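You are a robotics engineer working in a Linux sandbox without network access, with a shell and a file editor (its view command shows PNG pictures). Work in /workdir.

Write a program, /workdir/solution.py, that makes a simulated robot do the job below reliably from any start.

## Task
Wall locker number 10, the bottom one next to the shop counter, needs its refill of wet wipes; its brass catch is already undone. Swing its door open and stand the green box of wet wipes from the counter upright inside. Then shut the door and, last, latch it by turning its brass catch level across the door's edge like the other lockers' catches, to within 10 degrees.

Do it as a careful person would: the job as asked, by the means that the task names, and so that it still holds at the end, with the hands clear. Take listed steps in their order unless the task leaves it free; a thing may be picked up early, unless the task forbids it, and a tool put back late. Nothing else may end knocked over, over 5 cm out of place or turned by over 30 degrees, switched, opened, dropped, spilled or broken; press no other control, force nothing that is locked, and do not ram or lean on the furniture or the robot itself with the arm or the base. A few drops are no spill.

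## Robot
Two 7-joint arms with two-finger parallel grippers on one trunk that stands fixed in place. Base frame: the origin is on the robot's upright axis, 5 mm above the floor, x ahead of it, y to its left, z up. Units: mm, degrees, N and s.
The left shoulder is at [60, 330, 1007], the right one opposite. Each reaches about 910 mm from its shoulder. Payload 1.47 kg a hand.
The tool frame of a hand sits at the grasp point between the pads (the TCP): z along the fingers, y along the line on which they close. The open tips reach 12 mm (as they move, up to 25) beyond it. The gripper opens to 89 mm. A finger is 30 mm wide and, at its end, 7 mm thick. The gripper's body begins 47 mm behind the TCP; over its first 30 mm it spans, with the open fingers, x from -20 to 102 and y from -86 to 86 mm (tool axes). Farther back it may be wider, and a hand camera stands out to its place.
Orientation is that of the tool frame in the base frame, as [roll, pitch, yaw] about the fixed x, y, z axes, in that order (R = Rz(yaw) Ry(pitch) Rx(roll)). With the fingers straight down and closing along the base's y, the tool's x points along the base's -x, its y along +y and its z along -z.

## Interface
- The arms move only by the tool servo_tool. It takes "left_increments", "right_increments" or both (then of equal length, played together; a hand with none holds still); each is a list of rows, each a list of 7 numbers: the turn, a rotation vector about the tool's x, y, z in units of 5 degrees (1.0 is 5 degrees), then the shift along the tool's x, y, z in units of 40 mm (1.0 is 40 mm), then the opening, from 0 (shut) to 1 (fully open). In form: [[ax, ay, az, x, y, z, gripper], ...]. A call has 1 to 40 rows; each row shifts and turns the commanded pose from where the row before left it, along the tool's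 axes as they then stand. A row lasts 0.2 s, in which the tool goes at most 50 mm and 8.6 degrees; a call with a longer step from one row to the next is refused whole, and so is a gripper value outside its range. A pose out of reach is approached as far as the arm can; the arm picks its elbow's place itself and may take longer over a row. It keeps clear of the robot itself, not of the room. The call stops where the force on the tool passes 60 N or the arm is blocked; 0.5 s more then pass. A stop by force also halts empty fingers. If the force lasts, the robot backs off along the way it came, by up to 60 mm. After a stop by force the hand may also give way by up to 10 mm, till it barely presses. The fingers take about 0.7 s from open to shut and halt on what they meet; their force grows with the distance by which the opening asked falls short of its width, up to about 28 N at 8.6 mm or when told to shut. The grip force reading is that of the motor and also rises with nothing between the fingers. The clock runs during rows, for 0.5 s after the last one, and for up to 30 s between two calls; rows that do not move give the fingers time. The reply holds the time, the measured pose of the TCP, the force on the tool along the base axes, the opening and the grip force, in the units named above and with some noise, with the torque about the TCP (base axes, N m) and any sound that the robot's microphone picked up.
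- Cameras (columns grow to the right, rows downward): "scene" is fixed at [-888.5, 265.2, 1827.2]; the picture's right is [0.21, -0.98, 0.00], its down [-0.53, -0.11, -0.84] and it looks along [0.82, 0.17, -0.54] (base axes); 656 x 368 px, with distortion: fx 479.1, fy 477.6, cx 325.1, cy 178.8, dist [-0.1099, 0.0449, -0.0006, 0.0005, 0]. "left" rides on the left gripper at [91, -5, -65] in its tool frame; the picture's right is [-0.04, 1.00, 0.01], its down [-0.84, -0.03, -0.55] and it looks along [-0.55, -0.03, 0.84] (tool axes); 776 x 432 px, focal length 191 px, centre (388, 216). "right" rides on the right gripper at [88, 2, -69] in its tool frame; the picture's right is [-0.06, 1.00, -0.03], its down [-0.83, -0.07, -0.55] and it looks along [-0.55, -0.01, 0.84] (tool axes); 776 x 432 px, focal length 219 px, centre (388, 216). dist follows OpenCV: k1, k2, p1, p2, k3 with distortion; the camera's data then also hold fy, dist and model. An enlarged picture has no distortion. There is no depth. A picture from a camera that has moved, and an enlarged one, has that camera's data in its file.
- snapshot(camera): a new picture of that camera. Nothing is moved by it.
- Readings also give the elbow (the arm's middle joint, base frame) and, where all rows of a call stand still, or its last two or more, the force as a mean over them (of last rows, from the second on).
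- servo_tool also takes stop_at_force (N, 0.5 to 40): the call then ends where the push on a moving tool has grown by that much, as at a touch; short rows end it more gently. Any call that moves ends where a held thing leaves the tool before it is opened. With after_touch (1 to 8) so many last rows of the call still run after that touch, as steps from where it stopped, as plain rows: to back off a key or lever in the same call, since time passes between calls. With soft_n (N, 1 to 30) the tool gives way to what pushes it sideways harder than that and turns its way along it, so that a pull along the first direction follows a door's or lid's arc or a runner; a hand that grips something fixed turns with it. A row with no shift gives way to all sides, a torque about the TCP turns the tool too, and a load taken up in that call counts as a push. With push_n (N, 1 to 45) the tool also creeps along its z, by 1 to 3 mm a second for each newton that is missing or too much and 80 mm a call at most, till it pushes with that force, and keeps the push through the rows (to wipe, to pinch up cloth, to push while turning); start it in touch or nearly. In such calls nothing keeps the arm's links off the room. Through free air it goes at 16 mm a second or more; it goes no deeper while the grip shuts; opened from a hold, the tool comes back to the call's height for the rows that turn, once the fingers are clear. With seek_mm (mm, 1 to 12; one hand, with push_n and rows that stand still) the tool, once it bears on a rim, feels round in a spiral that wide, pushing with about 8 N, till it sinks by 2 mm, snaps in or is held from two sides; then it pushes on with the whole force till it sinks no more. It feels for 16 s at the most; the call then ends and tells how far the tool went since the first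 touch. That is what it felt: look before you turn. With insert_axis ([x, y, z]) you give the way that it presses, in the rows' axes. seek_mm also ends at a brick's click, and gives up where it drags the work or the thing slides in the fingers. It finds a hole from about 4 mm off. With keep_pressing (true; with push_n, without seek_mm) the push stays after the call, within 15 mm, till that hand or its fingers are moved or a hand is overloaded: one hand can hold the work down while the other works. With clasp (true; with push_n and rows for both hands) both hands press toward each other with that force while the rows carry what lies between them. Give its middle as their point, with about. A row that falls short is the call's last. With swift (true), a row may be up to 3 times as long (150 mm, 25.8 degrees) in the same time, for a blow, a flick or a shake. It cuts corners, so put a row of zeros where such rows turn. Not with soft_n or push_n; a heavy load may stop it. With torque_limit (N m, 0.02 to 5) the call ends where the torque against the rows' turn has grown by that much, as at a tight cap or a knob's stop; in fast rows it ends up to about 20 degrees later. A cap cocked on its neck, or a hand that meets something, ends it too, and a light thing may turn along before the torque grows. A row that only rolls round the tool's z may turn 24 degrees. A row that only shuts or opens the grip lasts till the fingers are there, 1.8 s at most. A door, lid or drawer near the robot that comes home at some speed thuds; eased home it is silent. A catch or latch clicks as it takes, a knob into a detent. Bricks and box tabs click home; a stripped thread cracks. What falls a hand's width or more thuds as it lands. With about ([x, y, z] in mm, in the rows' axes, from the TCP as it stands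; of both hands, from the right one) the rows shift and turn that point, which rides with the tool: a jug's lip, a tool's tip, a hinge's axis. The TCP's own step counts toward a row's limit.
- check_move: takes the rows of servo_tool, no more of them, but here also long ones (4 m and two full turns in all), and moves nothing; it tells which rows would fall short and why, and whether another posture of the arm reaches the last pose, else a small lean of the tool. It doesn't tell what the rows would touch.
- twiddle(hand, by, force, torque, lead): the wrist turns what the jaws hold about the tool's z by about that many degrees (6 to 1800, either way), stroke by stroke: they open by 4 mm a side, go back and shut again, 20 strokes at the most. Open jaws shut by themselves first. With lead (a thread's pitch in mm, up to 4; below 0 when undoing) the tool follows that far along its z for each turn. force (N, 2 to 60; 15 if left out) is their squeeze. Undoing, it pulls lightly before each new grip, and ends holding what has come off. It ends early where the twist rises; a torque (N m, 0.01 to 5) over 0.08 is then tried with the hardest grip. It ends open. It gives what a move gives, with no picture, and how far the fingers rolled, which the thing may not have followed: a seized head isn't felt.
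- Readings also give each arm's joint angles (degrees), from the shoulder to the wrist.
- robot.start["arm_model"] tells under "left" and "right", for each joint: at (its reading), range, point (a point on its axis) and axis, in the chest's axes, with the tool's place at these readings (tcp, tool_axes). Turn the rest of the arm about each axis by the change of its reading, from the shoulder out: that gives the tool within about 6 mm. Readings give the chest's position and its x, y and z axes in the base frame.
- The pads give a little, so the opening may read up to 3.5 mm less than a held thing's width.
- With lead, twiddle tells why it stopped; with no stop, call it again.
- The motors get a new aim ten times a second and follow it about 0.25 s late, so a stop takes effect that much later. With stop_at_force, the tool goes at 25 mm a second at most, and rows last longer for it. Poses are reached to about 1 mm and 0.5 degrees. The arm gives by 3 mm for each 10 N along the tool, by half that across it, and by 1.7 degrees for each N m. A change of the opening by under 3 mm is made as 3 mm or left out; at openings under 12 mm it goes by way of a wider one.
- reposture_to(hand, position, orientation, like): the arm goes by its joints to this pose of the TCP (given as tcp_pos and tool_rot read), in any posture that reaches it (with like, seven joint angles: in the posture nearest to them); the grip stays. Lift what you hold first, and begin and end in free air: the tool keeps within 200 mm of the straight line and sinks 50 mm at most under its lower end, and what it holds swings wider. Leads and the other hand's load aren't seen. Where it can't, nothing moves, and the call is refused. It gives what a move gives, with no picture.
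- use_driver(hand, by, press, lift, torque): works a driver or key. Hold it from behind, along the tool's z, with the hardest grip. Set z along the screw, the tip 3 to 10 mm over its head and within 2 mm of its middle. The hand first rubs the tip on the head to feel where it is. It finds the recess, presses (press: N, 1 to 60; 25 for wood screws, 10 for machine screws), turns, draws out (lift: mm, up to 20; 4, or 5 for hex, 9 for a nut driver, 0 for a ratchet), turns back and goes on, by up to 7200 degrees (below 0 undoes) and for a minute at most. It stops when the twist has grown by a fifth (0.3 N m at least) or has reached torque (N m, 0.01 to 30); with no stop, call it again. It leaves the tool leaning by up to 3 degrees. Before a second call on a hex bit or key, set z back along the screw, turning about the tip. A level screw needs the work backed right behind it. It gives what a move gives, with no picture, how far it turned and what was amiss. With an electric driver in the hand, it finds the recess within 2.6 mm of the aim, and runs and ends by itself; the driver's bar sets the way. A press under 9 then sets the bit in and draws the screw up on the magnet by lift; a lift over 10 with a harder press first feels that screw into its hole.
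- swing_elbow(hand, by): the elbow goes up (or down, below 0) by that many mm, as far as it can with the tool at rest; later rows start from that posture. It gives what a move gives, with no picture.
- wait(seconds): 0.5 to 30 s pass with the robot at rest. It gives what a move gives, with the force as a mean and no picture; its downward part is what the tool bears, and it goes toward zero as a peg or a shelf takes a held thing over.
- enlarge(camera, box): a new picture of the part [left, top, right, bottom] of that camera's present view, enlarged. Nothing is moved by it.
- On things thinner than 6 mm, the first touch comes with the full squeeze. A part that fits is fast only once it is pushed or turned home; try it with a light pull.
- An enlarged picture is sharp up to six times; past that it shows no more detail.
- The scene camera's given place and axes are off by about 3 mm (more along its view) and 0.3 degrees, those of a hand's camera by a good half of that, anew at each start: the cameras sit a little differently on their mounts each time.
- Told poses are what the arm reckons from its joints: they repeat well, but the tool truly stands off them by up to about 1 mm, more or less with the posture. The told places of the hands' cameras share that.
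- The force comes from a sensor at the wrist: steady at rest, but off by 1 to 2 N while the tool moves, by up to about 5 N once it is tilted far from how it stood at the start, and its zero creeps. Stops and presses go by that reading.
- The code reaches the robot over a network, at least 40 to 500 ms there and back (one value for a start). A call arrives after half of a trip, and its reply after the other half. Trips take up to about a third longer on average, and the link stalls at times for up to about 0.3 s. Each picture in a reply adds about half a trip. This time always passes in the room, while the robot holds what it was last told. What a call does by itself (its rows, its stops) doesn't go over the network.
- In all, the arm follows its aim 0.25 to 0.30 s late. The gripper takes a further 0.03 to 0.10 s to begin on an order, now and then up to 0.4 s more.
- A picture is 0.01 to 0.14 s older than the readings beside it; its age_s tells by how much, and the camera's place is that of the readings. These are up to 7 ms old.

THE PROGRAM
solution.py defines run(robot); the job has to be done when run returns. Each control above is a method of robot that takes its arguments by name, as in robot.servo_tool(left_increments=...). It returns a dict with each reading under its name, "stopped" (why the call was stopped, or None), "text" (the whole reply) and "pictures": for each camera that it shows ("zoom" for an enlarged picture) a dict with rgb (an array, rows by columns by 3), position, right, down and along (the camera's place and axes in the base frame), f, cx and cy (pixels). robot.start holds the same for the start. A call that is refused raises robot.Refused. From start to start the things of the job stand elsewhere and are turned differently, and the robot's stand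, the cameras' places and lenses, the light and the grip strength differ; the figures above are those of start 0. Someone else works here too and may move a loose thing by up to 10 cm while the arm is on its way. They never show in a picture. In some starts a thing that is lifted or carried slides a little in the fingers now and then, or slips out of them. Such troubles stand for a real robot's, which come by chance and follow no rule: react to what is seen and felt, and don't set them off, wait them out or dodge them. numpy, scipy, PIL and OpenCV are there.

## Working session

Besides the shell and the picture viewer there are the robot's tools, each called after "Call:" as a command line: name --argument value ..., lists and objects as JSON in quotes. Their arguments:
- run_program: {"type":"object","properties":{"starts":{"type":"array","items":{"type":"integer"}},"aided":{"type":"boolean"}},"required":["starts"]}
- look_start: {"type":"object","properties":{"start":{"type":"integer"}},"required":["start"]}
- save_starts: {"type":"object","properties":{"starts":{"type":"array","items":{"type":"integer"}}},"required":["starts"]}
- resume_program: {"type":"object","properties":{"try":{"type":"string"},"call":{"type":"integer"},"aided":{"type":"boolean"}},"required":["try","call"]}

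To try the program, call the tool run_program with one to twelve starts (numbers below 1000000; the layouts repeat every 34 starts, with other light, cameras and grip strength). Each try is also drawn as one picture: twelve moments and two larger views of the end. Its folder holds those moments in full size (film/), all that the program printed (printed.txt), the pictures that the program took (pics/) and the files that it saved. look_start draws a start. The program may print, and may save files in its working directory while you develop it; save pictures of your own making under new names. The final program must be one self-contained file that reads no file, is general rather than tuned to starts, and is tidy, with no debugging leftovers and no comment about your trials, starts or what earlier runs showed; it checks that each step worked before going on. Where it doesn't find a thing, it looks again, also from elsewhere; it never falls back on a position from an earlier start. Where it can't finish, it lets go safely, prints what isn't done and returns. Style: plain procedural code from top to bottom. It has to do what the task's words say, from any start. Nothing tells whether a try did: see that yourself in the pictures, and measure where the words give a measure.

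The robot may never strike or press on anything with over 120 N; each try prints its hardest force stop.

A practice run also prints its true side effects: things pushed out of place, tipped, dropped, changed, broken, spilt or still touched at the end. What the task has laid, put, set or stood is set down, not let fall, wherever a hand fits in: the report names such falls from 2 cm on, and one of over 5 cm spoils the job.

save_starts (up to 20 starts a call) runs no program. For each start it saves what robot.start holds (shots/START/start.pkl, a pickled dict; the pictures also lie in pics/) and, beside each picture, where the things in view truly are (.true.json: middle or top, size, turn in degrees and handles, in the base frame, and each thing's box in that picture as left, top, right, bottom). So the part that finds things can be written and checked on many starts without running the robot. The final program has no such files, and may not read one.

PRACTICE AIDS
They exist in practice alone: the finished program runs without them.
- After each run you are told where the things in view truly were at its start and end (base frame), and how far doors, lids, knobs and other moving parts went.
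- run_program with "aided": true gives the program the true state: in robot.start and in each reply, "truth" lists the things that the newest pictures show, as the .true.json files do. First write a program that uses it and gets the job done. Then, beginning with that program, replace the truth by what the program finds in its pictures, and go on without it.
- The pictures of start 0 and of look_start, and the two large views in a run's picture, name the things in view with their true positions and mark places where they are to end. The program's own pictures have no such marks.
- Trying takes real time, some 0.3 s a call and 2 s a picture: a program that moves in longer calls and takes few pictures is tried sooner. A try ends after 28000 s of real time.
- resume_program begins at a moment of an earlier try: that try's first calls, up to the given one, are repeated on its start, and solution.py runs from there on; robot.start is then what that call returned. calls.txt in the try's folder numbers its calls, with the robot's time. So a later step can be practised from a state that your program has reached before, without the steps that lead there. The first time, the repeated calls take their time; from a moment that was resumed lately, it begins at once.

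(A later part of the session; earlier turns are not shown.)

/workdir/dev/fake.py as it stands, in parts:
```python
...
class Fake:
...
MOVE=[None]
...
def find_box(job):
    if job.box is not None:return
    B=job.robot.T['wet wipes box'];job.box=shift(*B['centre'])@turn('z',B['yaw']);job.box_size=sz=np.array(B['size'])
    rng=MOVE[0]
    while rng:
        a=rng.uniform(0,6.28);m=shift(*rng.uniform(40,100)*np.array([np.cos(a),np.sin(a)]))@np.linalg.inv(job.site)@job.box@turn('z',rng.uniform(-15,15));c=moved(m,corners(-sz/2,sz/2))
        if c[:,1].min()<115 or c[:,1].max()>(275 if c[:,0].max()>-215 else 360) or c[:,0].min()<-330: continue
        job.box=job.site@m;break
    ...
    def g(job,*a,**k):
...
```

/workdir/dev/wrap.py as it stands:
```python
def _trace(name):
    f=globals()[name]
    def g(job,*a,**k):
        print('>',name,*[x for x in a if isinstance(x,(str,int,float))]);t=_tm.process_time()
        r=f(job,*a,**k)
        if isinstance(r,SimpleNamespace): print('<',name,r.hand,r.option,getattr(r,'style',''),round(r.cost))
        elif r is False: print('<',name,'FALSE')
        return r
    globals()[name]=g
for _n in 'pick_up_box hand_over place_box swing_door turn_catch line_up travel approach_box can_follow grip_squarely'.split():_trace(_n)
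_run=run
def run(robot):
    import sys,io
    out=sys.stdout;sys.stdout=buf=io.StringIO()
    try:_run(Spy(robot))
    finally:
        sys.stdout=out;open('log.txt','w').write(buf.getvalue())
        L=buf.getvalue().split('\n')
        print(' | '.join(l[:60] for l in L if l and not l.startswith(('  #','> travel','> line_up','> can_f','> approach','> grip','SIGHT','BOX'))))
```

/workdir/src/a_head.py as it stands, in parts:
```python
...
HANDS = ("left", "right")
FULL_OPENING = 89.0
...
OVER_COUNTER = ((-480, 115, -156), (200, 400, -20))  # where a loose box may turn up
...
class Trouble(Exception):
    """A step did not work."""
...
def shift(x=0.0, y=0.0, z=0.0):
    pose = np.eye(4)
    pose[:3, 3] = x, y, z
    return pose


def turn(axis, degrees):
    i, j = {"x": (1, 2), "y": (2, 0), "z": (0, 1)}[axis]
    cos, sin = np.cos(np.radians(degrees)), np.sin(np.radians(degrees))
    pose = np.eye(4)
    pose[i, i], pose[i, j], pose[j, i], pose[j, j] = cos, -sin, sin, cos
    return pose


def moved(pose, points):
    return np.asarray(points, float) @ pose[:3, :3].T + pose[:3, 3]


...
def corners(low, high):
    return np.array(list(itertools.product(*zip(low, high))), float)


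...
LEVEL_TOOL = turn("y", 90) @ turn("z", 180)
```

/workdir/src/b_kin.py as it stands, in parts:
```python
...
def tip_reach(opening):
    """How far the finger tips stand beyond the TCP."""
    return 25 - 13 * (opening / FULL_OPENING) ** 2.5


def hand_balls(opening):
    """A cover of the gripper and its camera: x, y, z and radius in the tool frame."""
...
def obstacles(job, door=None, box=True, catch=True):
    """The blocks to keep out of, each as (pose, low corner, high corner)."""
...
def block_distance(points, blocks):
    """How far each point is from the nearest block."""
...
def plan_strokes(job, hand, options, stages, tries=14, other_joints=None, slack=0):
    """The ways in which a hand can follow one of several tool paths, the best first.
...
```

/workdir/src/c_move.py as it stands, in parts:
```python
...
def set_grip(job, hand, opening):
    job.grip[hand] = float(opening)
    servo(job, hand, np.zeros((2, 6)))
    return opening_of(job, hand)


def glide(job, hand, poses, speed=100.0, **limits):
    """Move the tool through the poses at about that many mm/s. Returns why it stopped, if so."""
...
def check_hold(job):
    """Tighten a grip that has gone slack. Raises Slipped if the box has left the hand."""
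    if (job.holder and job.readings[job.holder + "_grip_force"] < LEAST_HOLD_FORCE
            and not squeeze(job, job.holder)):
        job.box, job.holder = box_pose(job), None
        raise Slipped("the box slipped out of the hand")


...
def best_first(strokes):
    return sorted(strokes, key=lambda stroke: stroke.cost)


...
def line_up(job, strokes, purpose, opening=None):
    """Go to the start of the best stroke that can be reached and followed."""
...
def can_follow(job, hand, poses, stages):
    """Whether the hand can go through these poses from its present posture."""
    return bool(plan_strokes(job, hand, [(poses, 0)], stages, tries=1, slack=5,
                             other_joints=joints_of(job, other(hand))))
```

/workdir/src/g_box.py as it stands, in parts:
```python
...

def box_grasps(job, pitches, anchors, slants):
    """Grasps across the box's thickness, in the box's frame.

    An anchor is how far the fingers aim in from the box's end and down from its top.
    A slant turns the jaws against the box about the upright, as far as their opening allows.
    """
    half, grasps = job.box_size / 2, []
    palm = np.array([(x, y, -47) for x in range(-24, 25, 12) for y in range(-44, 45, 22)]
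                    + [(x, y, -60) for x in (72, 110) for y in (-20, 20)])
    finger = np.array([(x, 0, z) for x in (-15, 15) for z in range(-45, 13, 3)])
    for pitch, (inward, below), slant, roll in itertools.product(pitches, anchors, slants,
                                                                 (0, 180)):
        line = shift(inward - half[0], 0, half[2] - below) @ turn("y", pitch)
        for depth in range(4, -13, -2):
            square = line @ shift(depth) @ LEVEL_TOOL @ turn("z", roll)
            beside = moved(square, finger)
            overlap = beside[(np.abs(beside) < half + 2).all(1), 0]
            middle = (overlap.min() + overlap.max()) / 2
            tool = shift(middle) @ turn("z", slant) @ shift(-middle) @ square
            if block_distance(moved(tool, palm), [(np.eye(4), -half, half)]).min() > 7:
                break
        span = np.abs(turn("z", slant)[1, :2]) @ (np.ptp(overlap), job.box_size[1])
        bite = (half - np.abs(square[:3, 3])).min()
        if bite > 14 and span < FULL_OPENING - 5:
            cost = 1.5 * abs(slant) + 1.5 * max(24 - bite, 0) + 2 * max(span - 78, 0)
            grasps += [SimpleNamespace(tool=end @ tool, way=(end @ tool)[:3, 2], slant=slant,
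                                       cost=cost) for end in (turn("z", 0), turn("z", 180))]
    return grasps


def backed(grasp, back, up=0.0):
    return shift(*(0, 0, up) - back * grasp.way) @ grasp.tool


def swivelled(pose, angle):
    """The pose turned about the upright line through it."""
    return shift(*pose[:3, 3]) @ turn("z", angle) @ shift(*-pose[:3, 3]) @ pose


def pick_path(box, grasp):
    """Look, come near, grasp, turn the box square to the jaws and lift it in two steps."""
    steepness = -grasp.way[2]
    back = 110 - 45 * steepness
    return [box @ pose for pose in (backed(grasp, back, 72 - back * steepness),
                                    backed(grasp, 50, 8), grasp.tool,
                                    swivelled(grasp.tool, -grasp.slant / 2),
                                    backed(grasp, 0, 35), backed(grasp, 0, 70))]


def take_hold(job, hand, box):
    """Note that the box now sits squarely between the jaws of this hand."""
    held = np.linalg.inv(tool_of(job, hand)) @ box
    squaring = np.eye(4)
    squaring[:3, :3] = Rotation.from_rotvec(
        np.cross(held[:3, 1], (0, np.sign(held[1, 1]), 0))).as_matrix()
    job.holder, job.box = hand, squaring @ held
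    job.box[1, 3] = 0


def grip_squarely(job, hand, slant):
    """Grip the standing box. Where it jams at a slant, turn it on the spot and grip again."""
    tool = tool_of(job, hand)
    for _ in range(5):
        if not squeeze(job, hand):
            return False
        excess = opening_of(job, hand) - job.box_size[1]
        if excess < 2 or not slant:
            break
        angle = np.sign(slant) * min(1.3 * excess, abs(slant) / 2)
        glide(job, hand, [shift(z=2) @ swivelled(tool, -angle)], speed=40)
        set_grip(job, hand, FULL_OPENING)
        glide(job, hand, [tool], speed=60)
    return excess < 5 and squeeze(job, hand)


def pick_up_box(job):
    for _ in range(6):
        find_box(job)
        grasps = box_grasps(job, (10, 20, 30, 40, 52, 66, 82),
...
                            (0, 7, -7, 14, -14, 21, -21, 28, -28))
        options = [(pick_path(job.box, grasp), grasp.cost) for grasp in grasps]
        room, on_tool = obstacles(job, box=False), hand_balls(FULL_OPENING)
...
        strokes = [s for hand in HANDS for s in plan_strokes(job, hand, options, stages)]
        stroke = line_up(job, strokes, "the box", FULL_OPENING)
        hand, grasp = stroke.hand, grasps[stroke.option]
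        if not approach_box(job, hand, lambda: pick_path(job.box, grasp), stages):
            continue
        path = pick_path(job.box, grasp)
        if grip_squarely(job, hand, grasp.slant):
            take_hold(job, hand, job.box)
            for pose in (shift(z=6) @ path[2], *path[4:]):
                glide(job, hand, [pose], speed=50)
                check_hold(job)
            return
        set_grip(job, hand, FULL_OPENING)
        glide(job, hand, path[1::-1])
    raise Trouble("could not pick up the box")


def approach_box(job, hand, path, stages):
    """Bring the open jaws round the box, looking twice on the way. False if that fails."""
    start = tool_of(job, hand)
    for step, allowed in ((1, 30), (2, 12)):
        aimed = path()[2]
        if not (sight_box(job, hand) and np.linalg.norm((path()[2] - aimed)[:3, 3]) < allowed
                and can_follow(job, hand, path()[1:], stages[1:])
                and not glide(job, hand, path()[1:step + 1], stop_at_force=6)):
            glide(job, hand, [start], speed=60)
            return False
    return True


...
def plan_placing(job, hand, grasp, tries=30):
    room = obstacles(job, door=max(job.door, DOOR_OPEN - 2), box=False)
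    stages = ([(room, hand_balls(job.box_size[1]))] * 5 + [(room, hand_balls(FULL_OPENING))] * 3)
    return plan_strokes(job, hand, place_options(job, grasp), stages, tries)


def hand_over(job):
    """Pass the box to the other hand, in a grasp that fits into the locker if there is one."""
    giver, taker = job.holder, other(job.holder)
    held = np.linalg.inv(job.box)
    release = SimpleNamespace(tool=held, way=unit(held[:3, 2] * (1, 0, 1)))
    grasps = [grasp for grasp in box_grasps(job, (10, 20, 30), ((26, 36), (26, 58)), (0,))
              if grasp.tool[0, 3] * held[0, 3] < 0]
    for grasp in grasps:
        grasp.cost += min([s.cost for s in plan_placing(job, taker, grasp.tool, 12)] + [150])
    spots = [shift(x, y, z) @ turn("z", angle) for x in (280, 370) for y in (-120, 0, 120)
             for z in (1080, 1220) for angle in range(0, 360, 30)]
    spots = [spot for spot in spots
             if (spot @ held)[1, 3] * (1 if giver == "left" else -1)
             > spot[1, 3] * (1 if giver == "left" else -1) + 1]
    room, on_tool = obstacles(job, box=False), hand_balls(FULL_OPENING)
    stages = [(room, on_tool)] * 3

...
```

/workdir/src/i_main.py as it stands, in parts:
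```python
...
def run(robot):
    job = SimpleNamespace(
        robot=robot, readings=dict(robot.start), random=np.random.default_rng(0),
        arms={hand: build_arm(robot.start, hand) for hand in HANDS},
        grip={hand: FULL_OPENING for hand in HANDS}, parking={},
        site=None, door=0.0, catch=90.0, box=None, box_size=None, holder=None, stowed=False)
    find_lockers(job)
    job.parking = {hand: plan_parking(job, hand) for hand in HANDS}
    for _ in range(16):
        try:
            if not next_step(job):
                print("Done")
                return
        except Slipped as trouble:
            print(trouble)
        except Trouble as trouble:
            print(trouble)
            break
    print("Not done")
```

```bash
cd /workdir && python - <<'EOF'
p='src/g_box.py';s=open(p).read()
a=s.index('def pick_up_box');b=s.index('def approach_box')
s=s[:a]+'''def counter_stages(job, opening, count):
    """Stages of a stroke that begins above wherever the box may stand on the counter."""
    room, on_tool = obstacles(job, box=False), hand_balls(opening)
    return [(room + [(job.site, *OVER_COUNTER)], on_tool)] + [(room, on_tool)] * (count - 1)


def plan_picking(job, box):
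    grasps = box_grasps(job, (10, 20, 30, 40, 52, 66, 82),
                        ((24, 20), (26, 36), (26, 58), (44, 28), (58, 26)), SLANTS)
    options = [(pick_path(box, grasp), grasp.cost) for grasp in grasps]
    stages = counter_stages(job, FULL_OPENING, 6)
    strokes = [s for hand in HANDS for s in plan_strokes(job, hand, options, stages)]
    for stroke in strokes:
        stroke.grasp = grasps[stroke.option]
    return strokes


def least_cost(strokes):
    return min((stroke.cost for stroke in strokes), default=150)


def nudged(side, angle):
    """How the box turns on the counter when it is pushed near one end of a broad side."""
    pivot = -35 * np.sign(angle)
    return turn("z", side) @ shift(pivot) @ turn("z", angle) @ shift(-pivot)


def nudge_path(job, side, angle, height, pitch, yaw, roll):
    """Look, come near, push the box round with the shut finger tips and draw back."""
    half = job.box_size / 2
    spot = (np.sign(angle) * (half[0] - 18), -half[1], height - half[2])
    aim = (turn("z", side + 90 + angle / 2 + yaw * (50 - abs(angle) / 2)) @ turn("y", pitch)
           @ LEVEL_TOOL @ turn("z", roll) @ shift(z=-tip_reach(0) - 4))
    push = [job.box @ shift(*moved(nudged(side, part), spot)) @ aim
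            for part in np.linspace(angle / 100, angle, 4)]
    above = shift(z=155 - height - 120 * np.sin(np.radians(pitch)))
    return [above @ push[0] @ shift(z=-90), push[0] @ shift(z=-55), push[0] @ shift(z=-15),
            *push[1:], push[-1] @ shift(z=-55), above @ push[-1] @ shift(z=-90)]


def plan_nudging(job):
    """Pushes that turn the box, each with the cost of picking it up afterwards."""
    stages, strokes = counter_stages(job, 0, 8), []
    for side, angle in itertools.product((0, 180), (20, -20, 40, -40, 60, -60)):
        styles = [(side, angle, *style) for style in itertools.product(
            (35, 55), (15, 30, 45, 60), (-1, -0.5, 0, 0.5, 1), (0, 180))]
        options = [(nudge_path(job, *style), style[2] - 35 + 10 * abs(style[4]))
                   for style in styles]
        pushes = [s for hand in HANDS for s in plan_strokes(job, hand, options, stages)]
        if pushes:
            after = job.box @ nudged(side, angle)
            edges = moved(after, corners(-job.box_size / 2, job.box_size / 2) * (1, 1, 0))
            jammed = block_distance(edges, stages[1][0]).min() == 0
            picking = least_cost(plan_picking(job, after)) + 30 * jammed
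            for push in pushes:
                push.style, push.cost = styles[push.option], push.cost / 3 + picking
            strokes += pushes
    return strokes


def nudge_box(job, strokes):
    stroke = line_up(job, strokes, "the box", 0)
    if approach_box(job, stroke.hand, lambda: nudge_path(job, *stroke.style), stroke.stages):
        path = nudge_path(job, *stroke.style)
        glide(job, stroke.hand, path[3:6], stop_at_force=5)
        glide(job, stroke.hand, path[6:])
        job.box = job.box @ nudged(*stroke.style[:2])


def lift_box(job, strokes):
    stroke = line_up(job, strokes, "the box", FULL_OPENING)
    hand, grasp = stroke.hand, stroke.grasp
    if not approach_box(job, hand, lambda: pick_path(job.box, grasp), stroke.stages):
        return
    path = pick_path(job.box, grasp)
    if not grip_squarely(job, hand, grasp.slant):
        set_grip(job, hand, FULL_OPENING)
        glide(job, hand, path[1::-1])
        return
    take_hold(job, hand, job.box)
    for pose in (shift(z=6) @ path[2], *path[4:]):
        glide(job, hand, [pose], speed=50)
        check_hold(job)


def pick_up_box(job):
    for _ in range(8):
        find_box(job)
        picks = plan_picking(job, job.box)
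        nudges = plan_nudging(job) if least_cost(picks) > 45 else []
        if least_cost(nudges) + 10 < least_cost(picks) or not picks:
            nudge_box(job, nudges)
        else:
            lift_box(job, picks)
        if job.holder:
            return
    raise Trouble("could not pick up the box")


'''+s[b:]
s=s.replace("grasp.cost += min([s.cost for s in plan_placing(job, taker, grasp.tool, 12)] + [150])","grasp.cost += least_cost(plan_placing(job, taker, grasp.tool, 12))")
s=s.replace("def box_grasps","SLANTS = (0, 7, -7, 14, -14, 21, -21)\n\n\ndef box_grasps")
open(p,'w').write(s)
EOF
cat > dev/t6.py <<'EOF'
import sys;sys.path[:0]=['/workdir','/workdir/dev']
import fake
from fake import *
class Stop(Exception):pass
O=[]
def lb(job,strokes):
    b=best_first(strokes)[0];raise Stop(f"{b.hand[0]}{b.cost:.0f}/s{b.grasp.slant}")
def nb(job,strokes):
    if not strokes:raise Stop('NONE')
    b=best_first(strokes)[0];O.append(f'N{b.hand[0]}{b.style[1]}h{b.style[2]}c{b.cost:.0f}>');job.box=job.box@nudged(*b.style[:2])
    if len(O)>2:raise Stop('LOOP')
fake.lift_box=lb;fake.nudge_box=nb
if len(sys.argv)>3:fake.SLANTS=eval(sys.argv[3])
for n in eval(sys.argv[1]):
    out=[];t=time.time()
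    for k in range(int(sys.argv[2])):
        MOVE[0]=np.random.default_rng(n*100+k) if k else None;O.clear()
        try:run(Fake(n))
        except Stop as e:out.append(''.join(O)+str(e))
    print(n,*out,f'{time.time()-t:.0f}s',flush=True)
EOF
export OMP_NUM_THREADS=1; python dev/t6.py "[4,5,6,8,9,12,15,16,18,28]" 8 > /tmp/a.txt & python dev/t6.py "[4,5,6,8,9,12,15,16,18,28]" 8 "(0,)" >/tmp/b.txt; wait; cat /tmp/a.txt /tmp/b.txt
```

```text
4 l18/s0 l9/s0 l9/s0 Nr40h35c26>l19/s0 l9/s0 l10/s0 l38/s0 l19/s0 6s
5 r28/s-7 Nl20h35c157>Nl-20h35c168>Nr20h35c188>LOOP r12/s0 l6/s0 r69/s-21 Nr20h35c186>Nr20h35c185>Nr20h35c188>LOOP r74/s-21 l6/s0 12s
6 r23/s0 Nr60h35c111>r67/s14 r13/s0 Nr40h35c123>r86/s21 Nr40h35c66>r59/s14 r10/s0 r9/s0 r10/s0 11s
8 r44/s14 r37/s14 Nr20h35c157>Nr-20h35c190>Nr20h35c194>LOOP r35/s14 r37/s14 Nr40h35c67>r27/s0 Nr20h35c36>r30/s0 r26/s7 10s
9 Nr60h35c157>Nl-20h35c192>Nl-20h35c196>LOOP Nr20h35c156>Nr20h35c156>Nl-20h35c196>LOOP r12/s0 Nr20h35c154>Nr20h35c156>Nr20h35c164>LOOP Nr20h35c154>Nr20h35c159>Nl-20h35c192>LOOP Nr40h35c154>Nr20h35c160>Nr-20h35c195>LOOP Nl-20h55c101>r82/s-21 r37/s-14 20s
12 Nr40h35c23>l15/s0 Nl20h35c49>l46/s7 Nl20h35c99>l80/s21 Nr40h35c45>l34/s0 Nr20h35c35>l27/s0 Nr20h35c89>l77/s14 Nr20h35c28>l20/s0 Nr20h35c159>Nl-20h35c186>Nl-20h35c196>LOOP 19s
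15 l15/s0 l69/s14 NONE l10/s0 Nl-20h35c164>Nl-20h35c200>NONE NONE l14/s0 NONE 6s
16 r16/s0 l6/s0 r45/s-14 r29/s0 l6/s0 l7/s0 r11/s0 l7/s0 9s
18 l8/s0 l67/s-21 l34/s-7 r35/s-7 l6/s0 l62/s-21 l13/s0 l7/s0 7s
28 l19/s0 l8/s0 l8/s0 l8/s0 Nr20h35c21>l18/s0 l8/s0 l8/s0 l8/s0 7s
4 l18/s0 l9/s0 l9/s0 Nr40h35c26>l19/s0 l9/s0 l10/s0 l38/s0 l19/s0 2s
5 r35/s0 Nl20h35c157>Nl-20h35c168>Nr20h35c188>LOOP r12/s0 l6/s0 Nl40h35c186>Nr20h35c187>Nl-40h35c196>LOOP Nr20h35c186>Nr20h35c185>Nr20h35c188>LOOP Nr40h35c186>Nr20h35c186>Nl-20h35c194>LOOP l6/s0 7s
6 r31/s0 Nr20h35c189>Nr60h35c164>Nr-40h35c195>LOOP r14/s0 Nr-20h35c167>Nr20h35c160>Nr-20h35c167>LOOP Nr20h35c156>Nr20h35c159>Nr-40h35c166>LOOP r10/s0 r8/s0 r10/s0 4s
8 Nr40h35c49>r10/s0 Nr40h35c16>r9/s0 Nr20h35c157>Nr-20h35c188>Nr20h35c194>LOOP Nr40h35c13>r9/s0 Nr40h35c16>r9/s0 Nr40h35c67>r27/s0 Nr20h35c37>r30/s0 Nr20h35c17>r9/s0 7s
9 Nr60h35c156>Nl-20h35c192>Nl-20h35c195>LOOP Nr20h35c156>Nr20h35c156>Nl-20h35c196>LOOP r12/s0 Nr20h35c154>Nr20h35c156>Nr20h35c163>LOOP Nr20h35c154>Nr20h35c159>Nl-20h35c192>LOOP Nr40h35c154>Nr20h35c160>Nr-20h35c195>LOOP Nr20h35c154>Nr20h35c154>Nr20h35c158>LOOP Nl60h35c155>Nr20h35c191>Nl-20h55c194>LOOP 11s
12 Nr40h35c23>l15/s0 Nl60h35c58>l20/s0 Nl20h35c169>Nr-20h35c189>Nl-20h35c194>LOOP Nr40h35c45>l33/s0 Nr20h35c35>l27/s0 Nl-20h35c158>Nr20h35c156>Nl-20h35c194>LOOP Nr20h35c27>l21/s0 Nr20h35c159>Nl-20h35c186>Nl-20h35c196>LOOP 8s
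15 l15/s0 Nl-20h35c158>Nl-20h35c159>Nl-20h35c199>LOOP NONE l10/s0 Nl-20h35c164>Nl-20h35c200>NONE NONE l14/s0 NONE 3s
16 r16/s0 l6/s0 Nl20h35c187>Nr20h35c186>Nr20h35c188>LOOP r30/s0 l6/s0 l7/s0 r11/s0 l7/s0 3s
18 l8/s0 NONE l44/s0 l38/s0 l6/s0 NONE l13/s0 l7/s0 2s
28 l19/s0 l8/s0 l7/s0 l8/s0 Nr20h35c21>l18/s0 l8/s0 l8/s0 l8/s0 2s
```

```bash
cd /workdir && cat > dev/t7.py <<'EOF'
import sys;sys.path[:0]=['/workdir','/workdir/dev']
import fake
from fake import *
class Stop(Exception):pass
def get(n,k=0):
    def ns(job):find_box(job);raise Stop(job)
    fake.next_step=ns;MOVE[0]=np.random.default_rng(n*100+k) if k else None
    try:run(Fake(n))
    except Stop as e:return e.args[0]
if __name__=='__main__':
  job=get(*eval(sys.argv[1]));S=np.linalg.inv(job.site);print((S@job.box)[:3,3],[moved(S,job.arms[h].points[1]) for h in HANDS])
  for a in range(-90,90,15):
    P=plan_picking(job,job.box@turn('z',a));print(a,[(h,round(least_cost([p for p in P if p.hand==h]))) for h in HANDS])
  grasps=box_grasps(job,(0,10,20,30,40,52,66,82),((24,20),(26,36),(26,58),(44,28),(58,26)),(0,7,-7,14,-14,21,-21,28,-28))
  st=counter_stages(job,89,6)
  for name,ks,free,slack in (('grasp only, no room',[2],1,0),('grasp only',[2],0,0),('grasp slack8',[2],0,8),('near',[1,2],0,0),('near+lift',[1,2,4,5],0,0),('all noroom',range(6),1,0)):
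    o=[([pick_path(job.box,g)[k] for k in ks],g.cost) for g in grasps]
    for h in HANDS:
        P=plan_strokes(job,h,o,[([] if free else st[k][0],st[k][1]) for k in ks],tries=30,slack=slack)
        print(name,h,sorted({(grasps[p.option].slant,round(np.degrees(np.arcsin(-grasps[p.option].way[2])))) for p in P})[:30])
EOF
python dev/t7.py "(9,)"
```

```text
[-88.9 206.9 -97. ] [array([-840.5, -180. ,  -21. ]), array([-363.8, -636.4,  -21. ])]
-90 [('left', 14), ('right', 76)]
-75 [('left', 15), ('right', 27)]
-60 [('left', 13), ('right', 16)]
-45 [('left', 12), ('right', 17)]
-30 [('left', 49), ('right', 16)]
-15 [('left', 150), ('right', 42)]
0 [('left', 150), ('right', 150)]
15 [('left', 150), ('right', 150)]
30 [('left', 150), ('right', 150)]
45 [('left', 54), ('right', 150)]
60 [('left', 19), ('right', 150)]
75 [('left', 14), ('right', 150)]
grasp only, no room left []
grasp only, no room right [(-28, 0), (-28, 10), (-28, 20), (-28, 30), (-28, 40), (-21, 0), (-21, 10), (-21, 20), (-21, 30), (-21, 40), (-14, 0), (-14, 10), (-14, 20), (-14, 30), (-14, 40), (-7, 0), (-7, 10), (-7, 20), (-7, 30), (0, 0), (0, 10)]
grasp only left []
grasp only right [(-28, 0), (-28, 10), (-28, 20), (-28, 30), (-28, 40), (-21, 0), (-21, 10), (-14, 0), (-7, 0)]
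grasp slack8 left []
grasp slack8 right [(-28, 0), (-28, 10), (-28, 20), (-28, 30), (-28, 40), (-21, 0), (-21, 10), (-21, 20), (-21, 30), (-21, 40), (-14, 0), (-7, 0), (0, 0)]
near left []
near right [(-28, 0), (-28, 10), (-28, 20), (-28, 30), (-28, 40), (-21, 0), (-14, 0), (-7, 0)]
near+lift left []
near+lift right [(-28, 0), (-28, 10), (-28, 20), (-28, 30), (-28, 40)]
all noroom left []
all noroom right [(-28, 0), (-28, 10), (-28, 20), (-28, 30), (-28, 40), (-21, 0), (-21, 10), (-21, 20), (-21, 30), (-14, 0), (-14, 10), (-14, 20), (-14, 30), (-7, 0), (-7, 10), (-7, 20), (-7, 30), (0, 0)]
```

Call:
look_start --start 9

```text
t: 0.0
left_tcp_pos: [313.0, 66.6, 1268.0]
left_tool_rot: [-179.9, -0.1, -180.0]
left_wrist_force: [0.0, 0.0, 0.0]
left_torque: [0.0, 0.0, 0.0]
left_gripper_width: 88.8
left_grip_force: 0.0
left_joint angles: [38.6, -8.7, 6.1, 74.7, 1.1, 114.0, -134.9]
left_elbow: [62.0, 320.9, 1305.0]
right_tcp_pos: [297.5, -254.4, 1267.3]
right_tool_rot: [-180.0, 0.0, 180.0]
right_wrist_force: [0.0, 0.0, 0.0]
right_torque: [0.0, 0.0, 0.0]
right_gripper_width: 88.8
right_grip_force: 0.0
right_joint angles: [73.5, -36.0, -25.2, 90.6, -17.1, 121.6, -136.4]
right_elbow: [44.1, -464.9, 1272.0]
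chest position: [-0.2, 0.0, 1007.0]
chest axes: [[1.0, 0.0004, 0.0], [-0.0004, 1.0, 0.0], [0.0, 0.0, 1.0]]
pictures: runs/014_start9/pics/000_scene.png, runs/014_start9/pics/000_right.png, runs/014_start9/pics/000_left.png
```

View /workdir/runs/014_start9/pics/000_scene.png

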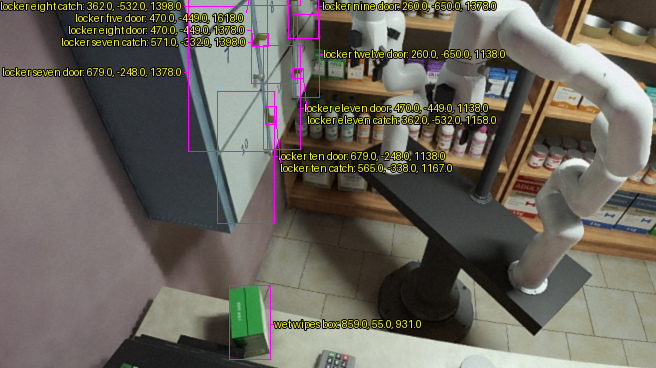

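```bash
cd /workdir && python - <<'EOF'
p='src/g_box.py';s=open(p).read()
a=s.index('def nudge_path');b=s.index('def lift_box')
s=s[:a]+'''def nudge_path(job, side, angle, height, pitch, yaw, roll):
    """Look, come near, push the box round with the shut finger tips and draw back."""
    half = job.box_size / 2
    spot = (np.sign(angle) * (half[0] - 20), -half[1], height - half[2])
    aim = (turn("z", side + 90 + angle / 2 + yaw) @ turn("y", pitch)
           @ LEVEL_TOOL @ turn("z", roll) @ shift(z=-tip_reach(0) - 5))
    before, after = (job.box @ shift(*moved(box, spot)) @ aim
                     for box in (turn("z", side), nudged(side, angle)))
    above = shift(z=max(155 - height - 110 * np.sin(np.radians(pitch)), 0))
    return [above @ before @ shift(z=-80), before @ shift(z=-55), before @ shift(z=-15),
            after, before @ shift(z=-55), above @ before @ shift(z=-80)]


def plan_nudging(job):
    """Pushes that turn the box, costed by how much nearer they bring it to a good grasp."""
    stages, strokes = counter_stages(job, 0, 6), []
    for angle in (NUDGE, -NUDGE):
        outlook = min(least_cost(plan_picking(job, job.box @ turn("z", count * angle))) + 10 * count
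                      for count in (1, 2, 3, 4))
        styles = list(itertools.product((0, 180), (angle,), (35, 55, 75), (10, 22, 34, 46, 60),
                                        range(-45, 46, 15), range(0, 360, 90)))
        options = [(nudge_path(job, *style), style[2] - 35 + 0.3 * abs(style[4]))
                   for style in styles]
        for push in (s for hand in HANDS for s in plan_strokes(job, hand, options, stages)):
            push.style, push.cost = styles[push.option], push.cost / 3 + outlook
            strokes.append(push)
    return strokes


def nudge_box(job, strokes):
    stroke = line_up(job, strokes, "the box", 0)
    if approach_box(job, stroke.hand, lambda: nudge_path(job, *stroke.style), stroke.stages):
        path = nudge_path(job, *stroke.style)
        glide(job, stroke.hand, path[3:4], stop_at_force=5)
        glide(job, stroke.hand, path[4:], speed=60)
        job.box = job.box @ nudged(*stroke.style[:2])


'''+s[b:]
s=s.replace("SLANTS = (0, 7, -7, 14, -14, 21, -21)","SLANTS = (0, 7, -7, 14, -14, 21, -21, 28, -28)\nNUDGE = 20.0")
s=s.replace("swivelled(grasp.tool, -grasp.slant / 2)","swivelled(grasp.tool, -7 * np.sign(grasp.slant))").replace("min(1.3 * excess, abs(slant) / 2)","min(1.3 * excess, 7)")
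s=s.replace("least_cost(nudges) + 10 < least_cost(picks)","least_cost(nudges) < least_cost(picks)")
open(p,'w').write(s)
EOF
sed -i 's/len(O)>2/len(O)>5/; s/N{b.hand\[0\]}{b.style\[1\]}h{b.style\[2\]}c{b.cost:.0f}>/{b.hand[0].upper()}{"-+"[int(b.style[1]>0)]}{b.style[2]}>/' dev/t6.py
export OMP_NUM_THREADS=1; python dev/t6.py "[4,5,6,8,9]" 8 > /tmp/a.txt & python dev/t6.py "[12,15,16,18,28]" 8  >/tmp/b.txt; wait; cat /tmp/a.txt /tmp/b.txt
```

```text
4 l18/s0 l9/s0 l9/s0 R+35>l26/s0 l9/s0 l10/s0 l38/s0 l19/s0 11s
5 r30/s-7 r79/s-28 r12/s0 l6/s0 R+35>R+35>L+35>L-35>L-35>NONE R+35>R+35>L-35>R+35>NONE L-55>r29/s0 l6/s0 48s
6 r34/s0 R-75>R-75>R-75>r19/s0 r19/s0 R+35>R+35>R+35>R+35>R-35>R+75>LOOP R+35>R+35>R+35>R-35>R+75>R-35>LOOP r10/s0 r9/s0 r12/s0 76s
8 r44/s14 r37/s14 R+35>R+35>r65/s21 r35/s14 r37/s14 R+35>R+35>r27/s0 R+35>r30/s0 r27/s7 39s
9 R+35>L+35>L+35>L-35>L-55>NONE R+35>R+35>L-35>NONE r12/s0 R+35>R+35>L-35>R+75>NONE R+35>R+55>L-35>NONE R+35>R+35>L-35>R+35>NONE L-35>r67/s-21 r37/s-14 93s
12 R+35>l19/s0 L+35>L+35>l29/s0 L-35>L-35>R+75>L-55>NONE R+35>l62/s14 R+35>l28/s0 L-35>R+35>L-35>NONE L+35>l20/s0 L+35>L-35>L-35>L-55>NONE 88s
15 l15/s0 l61/s14 NONE l10/s0 L-35>L-75>NONE NONE l14/s0 NONE 21s
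16 r16/s0 l6/s0 r50/s-14 r31/s0 l6/s0 l7/s0 r11/s0 l7/s0 14s
18 l8/s0 l66/s-21 l36/s-7 l36/s-7 l6/s0 l60/s-21 l13/s0 l7/s0 14s
28 l19/s0 l8/s0 l8/s0 l8/s0 R+35>l18/s0 l8/s0 l8/s0 l8/s0 14s
```

```bash
cd /workdir && cat > dev/t8.py <<'EOF'
from t7 import *
for n in eval(sys.argv[1]):
  out=[]
  for k in range(8):
    job=get(n,k);c=least_cost(plan_picking(job,job.box))
    if c<60:continue
    grasps=box_grasps(job,(0,10,20,30,40,52,66,82),((24,20),(26,36),(26,58),(26,80),(44,28),(58,26)),(0,7,-7,14,-14,21,-21,28,-28,35,-35))
    st=counter_stages(job,89,6);r=[]
    for slack in (0,5):
        ks=[1,2,3,4];o=[([pick_path(job.box,g)[k] for k in ks],g.cost) for g in grasps]
        P=best_first([p for h in HANDS for p in plan_strokes(job,h,o,[st[k] for k in ks],slack=slack)])
        r.append(f'{P[0].hand[0]}{P[0].cost:.0f}s{grasps[P[0].option].slant}p{np.degrees(np.arcsin(-grasps[P[0].option].way[2])):.0f}' if P else '-')
    b=np.linalg.inv(job.site)@job.box
    print(n,k,b[:2,3].round(),round((np.degrees(np.arctan2(b[1,0],b[0,0]))+90)%180-90),job.box_size[1],[round(np.linalg.norm(job.box[:3,3]-job.arms[h].points[1])) for h in HANDS],round(c),*r,flush=True)
EOF
export OMP_NUM_THREADS=1; python dev/t8.py "[4,5,6,8,9]" > /tmp/a.txt & python dev/t8.py "[12,15,16,18,28]"  >/tmp/b.txt; wait; cat /tmp/a.txt /tmp/b.txt
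```

```text
4 3 [-67. 190.] -30 69.0 [847, 881] 64 l66s21p30 l58s21p30
5 1 [-49. 201.] -82 75.0 [885, 910] 79 r51s0p-0 r41s0p-0
5 4 [-86. 207.] -77 75.0 [855, 904] 66 r44s0p-0 r37s0p-0
5 5 [-41. 203.] -79 75.0 [893, 914] 150 r71s-14p-0 r64s-7p-0
5 6 [-74. 201.] -78 75.0 [863, 902] 70 r40s0p-0 r32s0p-0
6 1 [ 53. 205.] -82 69.0 [1184, 683] 150 - r75s-7p-0
6 3 [ 34. 204.] -74 69.0 [1167, 673] 150 - r110s-35p-0
6 4 [ 52. 195.] -66 69.0 [1179, 675] 150 - r131s-35p-0
8 2 [-56. 218.] -19 67.0 [1125, 722] 97 r96s28p52 r81s28p40
8 5 [-75. 224.] -17 67.0 [1113, 720] 150 - r79s28p52
8 6 [-169.  233.] -6 67.0 [1044, 703] 68 r67s14p52 r59s14p52
9 0 [-89. 207.] -66 68.0 [849, 890] 150 r57s-21p-0 r52s-21p-0
9 1 [-15. 201.] -69 68.0 [912, 910] 150 r100s-35p-0 r92s-35p-0
9 3 [-17. 184.] -66 68.0 [904, 895] 150 r80s-28p-0 r75s-28p-0
9 4 [-22. 196.] -57 68.0 [904, 903] 150 r114s-35p-0 r100s-35p-0
9 5 [ -7. 185.] -73 68.0 [913, 899] 150 r73s-21p-0 r66s-21p-0
9 6 [-47. 191.] -67 68.0 [879, 889] 150 r70s-21p-0 r61s-21p-0
12 1 [-155.  212.] -34 69.0 [796, 891] 150 - l85s28p52
12 2 [-54. 212.] -15 69.0 [886, 921] 150 - l71s14p30
12 3 [-36. 180.] -32 69.0 [888, 898] 96 l89s35p20 l86s35p20
12 4 [-54. 189.] -22 69.0 [875, 900] 65 l66s21p30 l62s21p20
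12 5 [-18. 191.] -25 69.0 [909, 916] 150 l101s35p20 l95s35p20
12 7 [-68. 211.] -23 69.0 [872, 916] 150 - l86s28p30
15 1 [ 41. 180.] 13 70.0 [935, 957] 61 l48s0p30 l45s0p30
15 2 [ 43. 198.] 32 70.0 [944, 974] 150 l109s-28p20 l75s-14p30
15 4 [ 47. 214.] 9 70.0 [953, 990] 150 - -
15 5 [ 64. 177.] 28 70.0 [955, 965] 150 - -
15 7 [ 75. 200.] 31 70.0 [974, 991] 150 - -
18 1 [ 74. 187.] 55 72.0 [856, 845] 66 l32s0p-0 l24s0p-0
18 5 [ 68. 195.] 57 72.0 [852, 849] 60 l34s-7p-0 l26s0p-0
28 4 [-51. 195.] -62 75.0 [711, 806] 150 l84s-35p-0 r54s0p-0
```

```bash
cd /workdir && cp src/g_box.py dev/g_box_with_nudge.txt && python - <<'EOF'
p='src/g_box.py';s=open(p).read()
a=s.index('def counter_stages');b=s.index('def approach_box')
s=s[:a]+'''def least_cost(strokes):
    return min((stroke.cost for stroke in strokes), default=150)


def plan_picking(job):
    """Strokes that pick up the box. Awkward ones are only looked for if there is no easy one."""
    room, on_tool = obstacles(job, box=False), hand_balls(FULL_OPENING)
    stages = [(room + [(job.site, *OVER_COUNTER)], on_tool)] + [(room, on_tool)] * 5
    strokes = []
    for slants, slack in (((0,), 0), (SLANTS, 0), ((0, *SLANTS), 4)):
        grasps = box_grasps(job, (0, 10, 20, 30, 40, 52, 66, 82),
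                            ((24, 20), (26, 36), (26, 58), (44, 28), (58, 26)), slants)
        styles = list(itertools.product(grasps, (False, True)))
        options = [(pick_path(job, grasp, low), grasp.cost + 10 * low + 5 * slack)
                   for grasp, low in styles]
        for hand in HANDS:
            for stroke in plan_strokes(job, hand, options, stages, slack=slack):
                stroke.style = styles[stroke.option]
                strokes.append(stroke)
        if least_cost(strokes) < 25 + 2 * max(slants):
            break
    return strokes


def pick_up_box(job):
    find_box(job)
    stroke = line_up(job, plan_picking(job), "the box", FULL_OPENING)
    hand, (grasp, low) = stroke.hand, stroke.style
    if not approach_box(job, hand, lambda: pick_path(job, grasp, low), stroke.stages):
        return
    path = pick_path(job, grasp, low)
    if not grip_squarely(job, hand, grasp.slant):
        set_grip(job, hand, FULL_OPENING)
        glide(job, hand, path[1::-1])
        return
    take_hold(job, hand, job.box)
    for pose in (shift(z=6) @ path[2], *path[4:]):
        glide(job, hand, [pose], speed=50)
        check_hold(job)


'''+s[b:]
a=s.index('def pick_path');b=s.index('def take_hold')
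s=s[:a]+'''def pick_path(job, grasp, low):
    """Look, come near, grasp, turn the box toward the jaws and lift it in two steps.

    A low path comes straight in, for an arm that has to pass under the lockers.
    """
    steepness = -grasp.way[2]
    back = 110 - 45 * steepness
    return [job.box @ pose for pose in (
        backed(grasp, back, 8 if low else 72 - back * steepness), backed(grasp, 50, 8), grasp.tool,
        swivelled(grasp.tool, -7 * np.sign(grasp.slant)),
        backed(grasp, 0, 25), backed(grasp, 0, 30 if low else 70))]


'''+s[b:]
s=s.replace("SLANTS = (0, 7, -7, 14, -14, 21, -21, 28, -28)\nNUDGE = 20.0","SLANTS = (7, -7, 14, -14, 21, -21, 28, -28, 35, -35)")
open(p,'w').write(s)
p='src/c_move.py';s=open(p).read()
s=s.replace("tries=1, slack=5","tries=1, slack=6")
open(p,'w').write(s)
p='src/i_main.py';s=open(p).read()
s=s.replace("range(16)","range(24)")
open(p,'w').write(s)
EOF
cat > dev/t6.py <<'EOF'
from t7 import *
for n in eval(sys.argv[1]):
    out=[];t=time.time()
    for k in range(int(sys.argv[2])):
        P=best_first(plan_picking(get(n,k)))
        out.append(f"{P[0].hand[0]}{P[0].cost:.0f}/s{P[0].style[0].slant}/p{np.degrees(np.arcsin(-P[0].style[0].way[2])):.0f}{'L'*P[0].style[1]}" if P else 'NONE')
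    print(n,*out,f'{time.time()-t:.0f}s',flush=True)
EOF
export OMP_NUM_THREADS=1; python dev/t6.py "[4,5,6,8,9]" 8 > /tmp/a.txt & python dev/t6.py "[12,15,16,18,28]" 8  >/tmp/b.txt; wait; cat /tmp/a.txt /tmp/b.txt
```

```text
4 l19/s0/p52 l9/s0/p52 l9/s0/p66 l64/s21/p30 l9/s0/p52 l10/s0/p52 l39/s0/p40 l20/s0/p52 2s
5 r26/s0/p-0L r64/s-7/p-0L r12/s0/p20 l6/s0/p20 r56/s-7/p-0L r78/s-14/p-0L r51/s-7/p-0L l6/s0/p20 5s
6 r22/s0/p82 NONE r11/s0/p82 NONE NONE r10/s0/p82 r8/s0/p82 r11/s0/p82 6s
8 r44/s14/p52 r37/s14/p52 r98/s28/p52 r35/s14/p66 r37/s14/p52 r100/s28/p52 r69/s14/p52 r27/s7/p52 9s
9 r63/s-21/p-0L r110/s-35/p-0L r12/s0/p20 r105/s-35/p-0L NONE r100/s-28/p-0L r79/s-28/p-0L r37/s-14/p-0 6s
12 l56/s14/p30 l110/s28/p52 l90/s14/p30 l94/s35/p20 l64/s21/p30 l104/s35/p20 l49/s14/p30 l110/s21/p30 5s
15 l15/s0/p30 l69/s14/p20 l124/s-28/p20 l10/s0/p52 NONE NONE l14/s0/p40 NONE 5s
16 r16/s0/p30 l6/s0/p30 r39/s0/p-0L r30/s0/p10 l6/s0/p20 l7/s0/p20 r11/s0/p30 l7/s0/p20 4s
18 l8/s0/p66 l46/s0/p-0L l30/s-7/p-0 l30/s-7/p-0 l7/s0/p66 l46/s0/p-0L l14/s0/p52 r9/s0/p52 5s
28 l20/s0/p66 l8/s0/p66 l8/s0/p82 l8/s0/p66 l94/s-35/p-0L l8/s0/p66 l8/s0/p66 l8/s0/p66 2s
```

```bash
cd /workdir && cat src/*.py dev/spy.py dev/aid.py dev/wrap.py > solution.py; cat > dev/lg.sh <<'EOF'
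# usage: lg.sh run pattern after
grep -A${3:-0} -E "$2" runs/$1/log.txt | sed -E 's/q\[[^]]*\] //; s/ +/ /g; s/door=0.0 catch=90.0//' | cut -c1-${4:-190}
EOF
```

```text
(no output)
```

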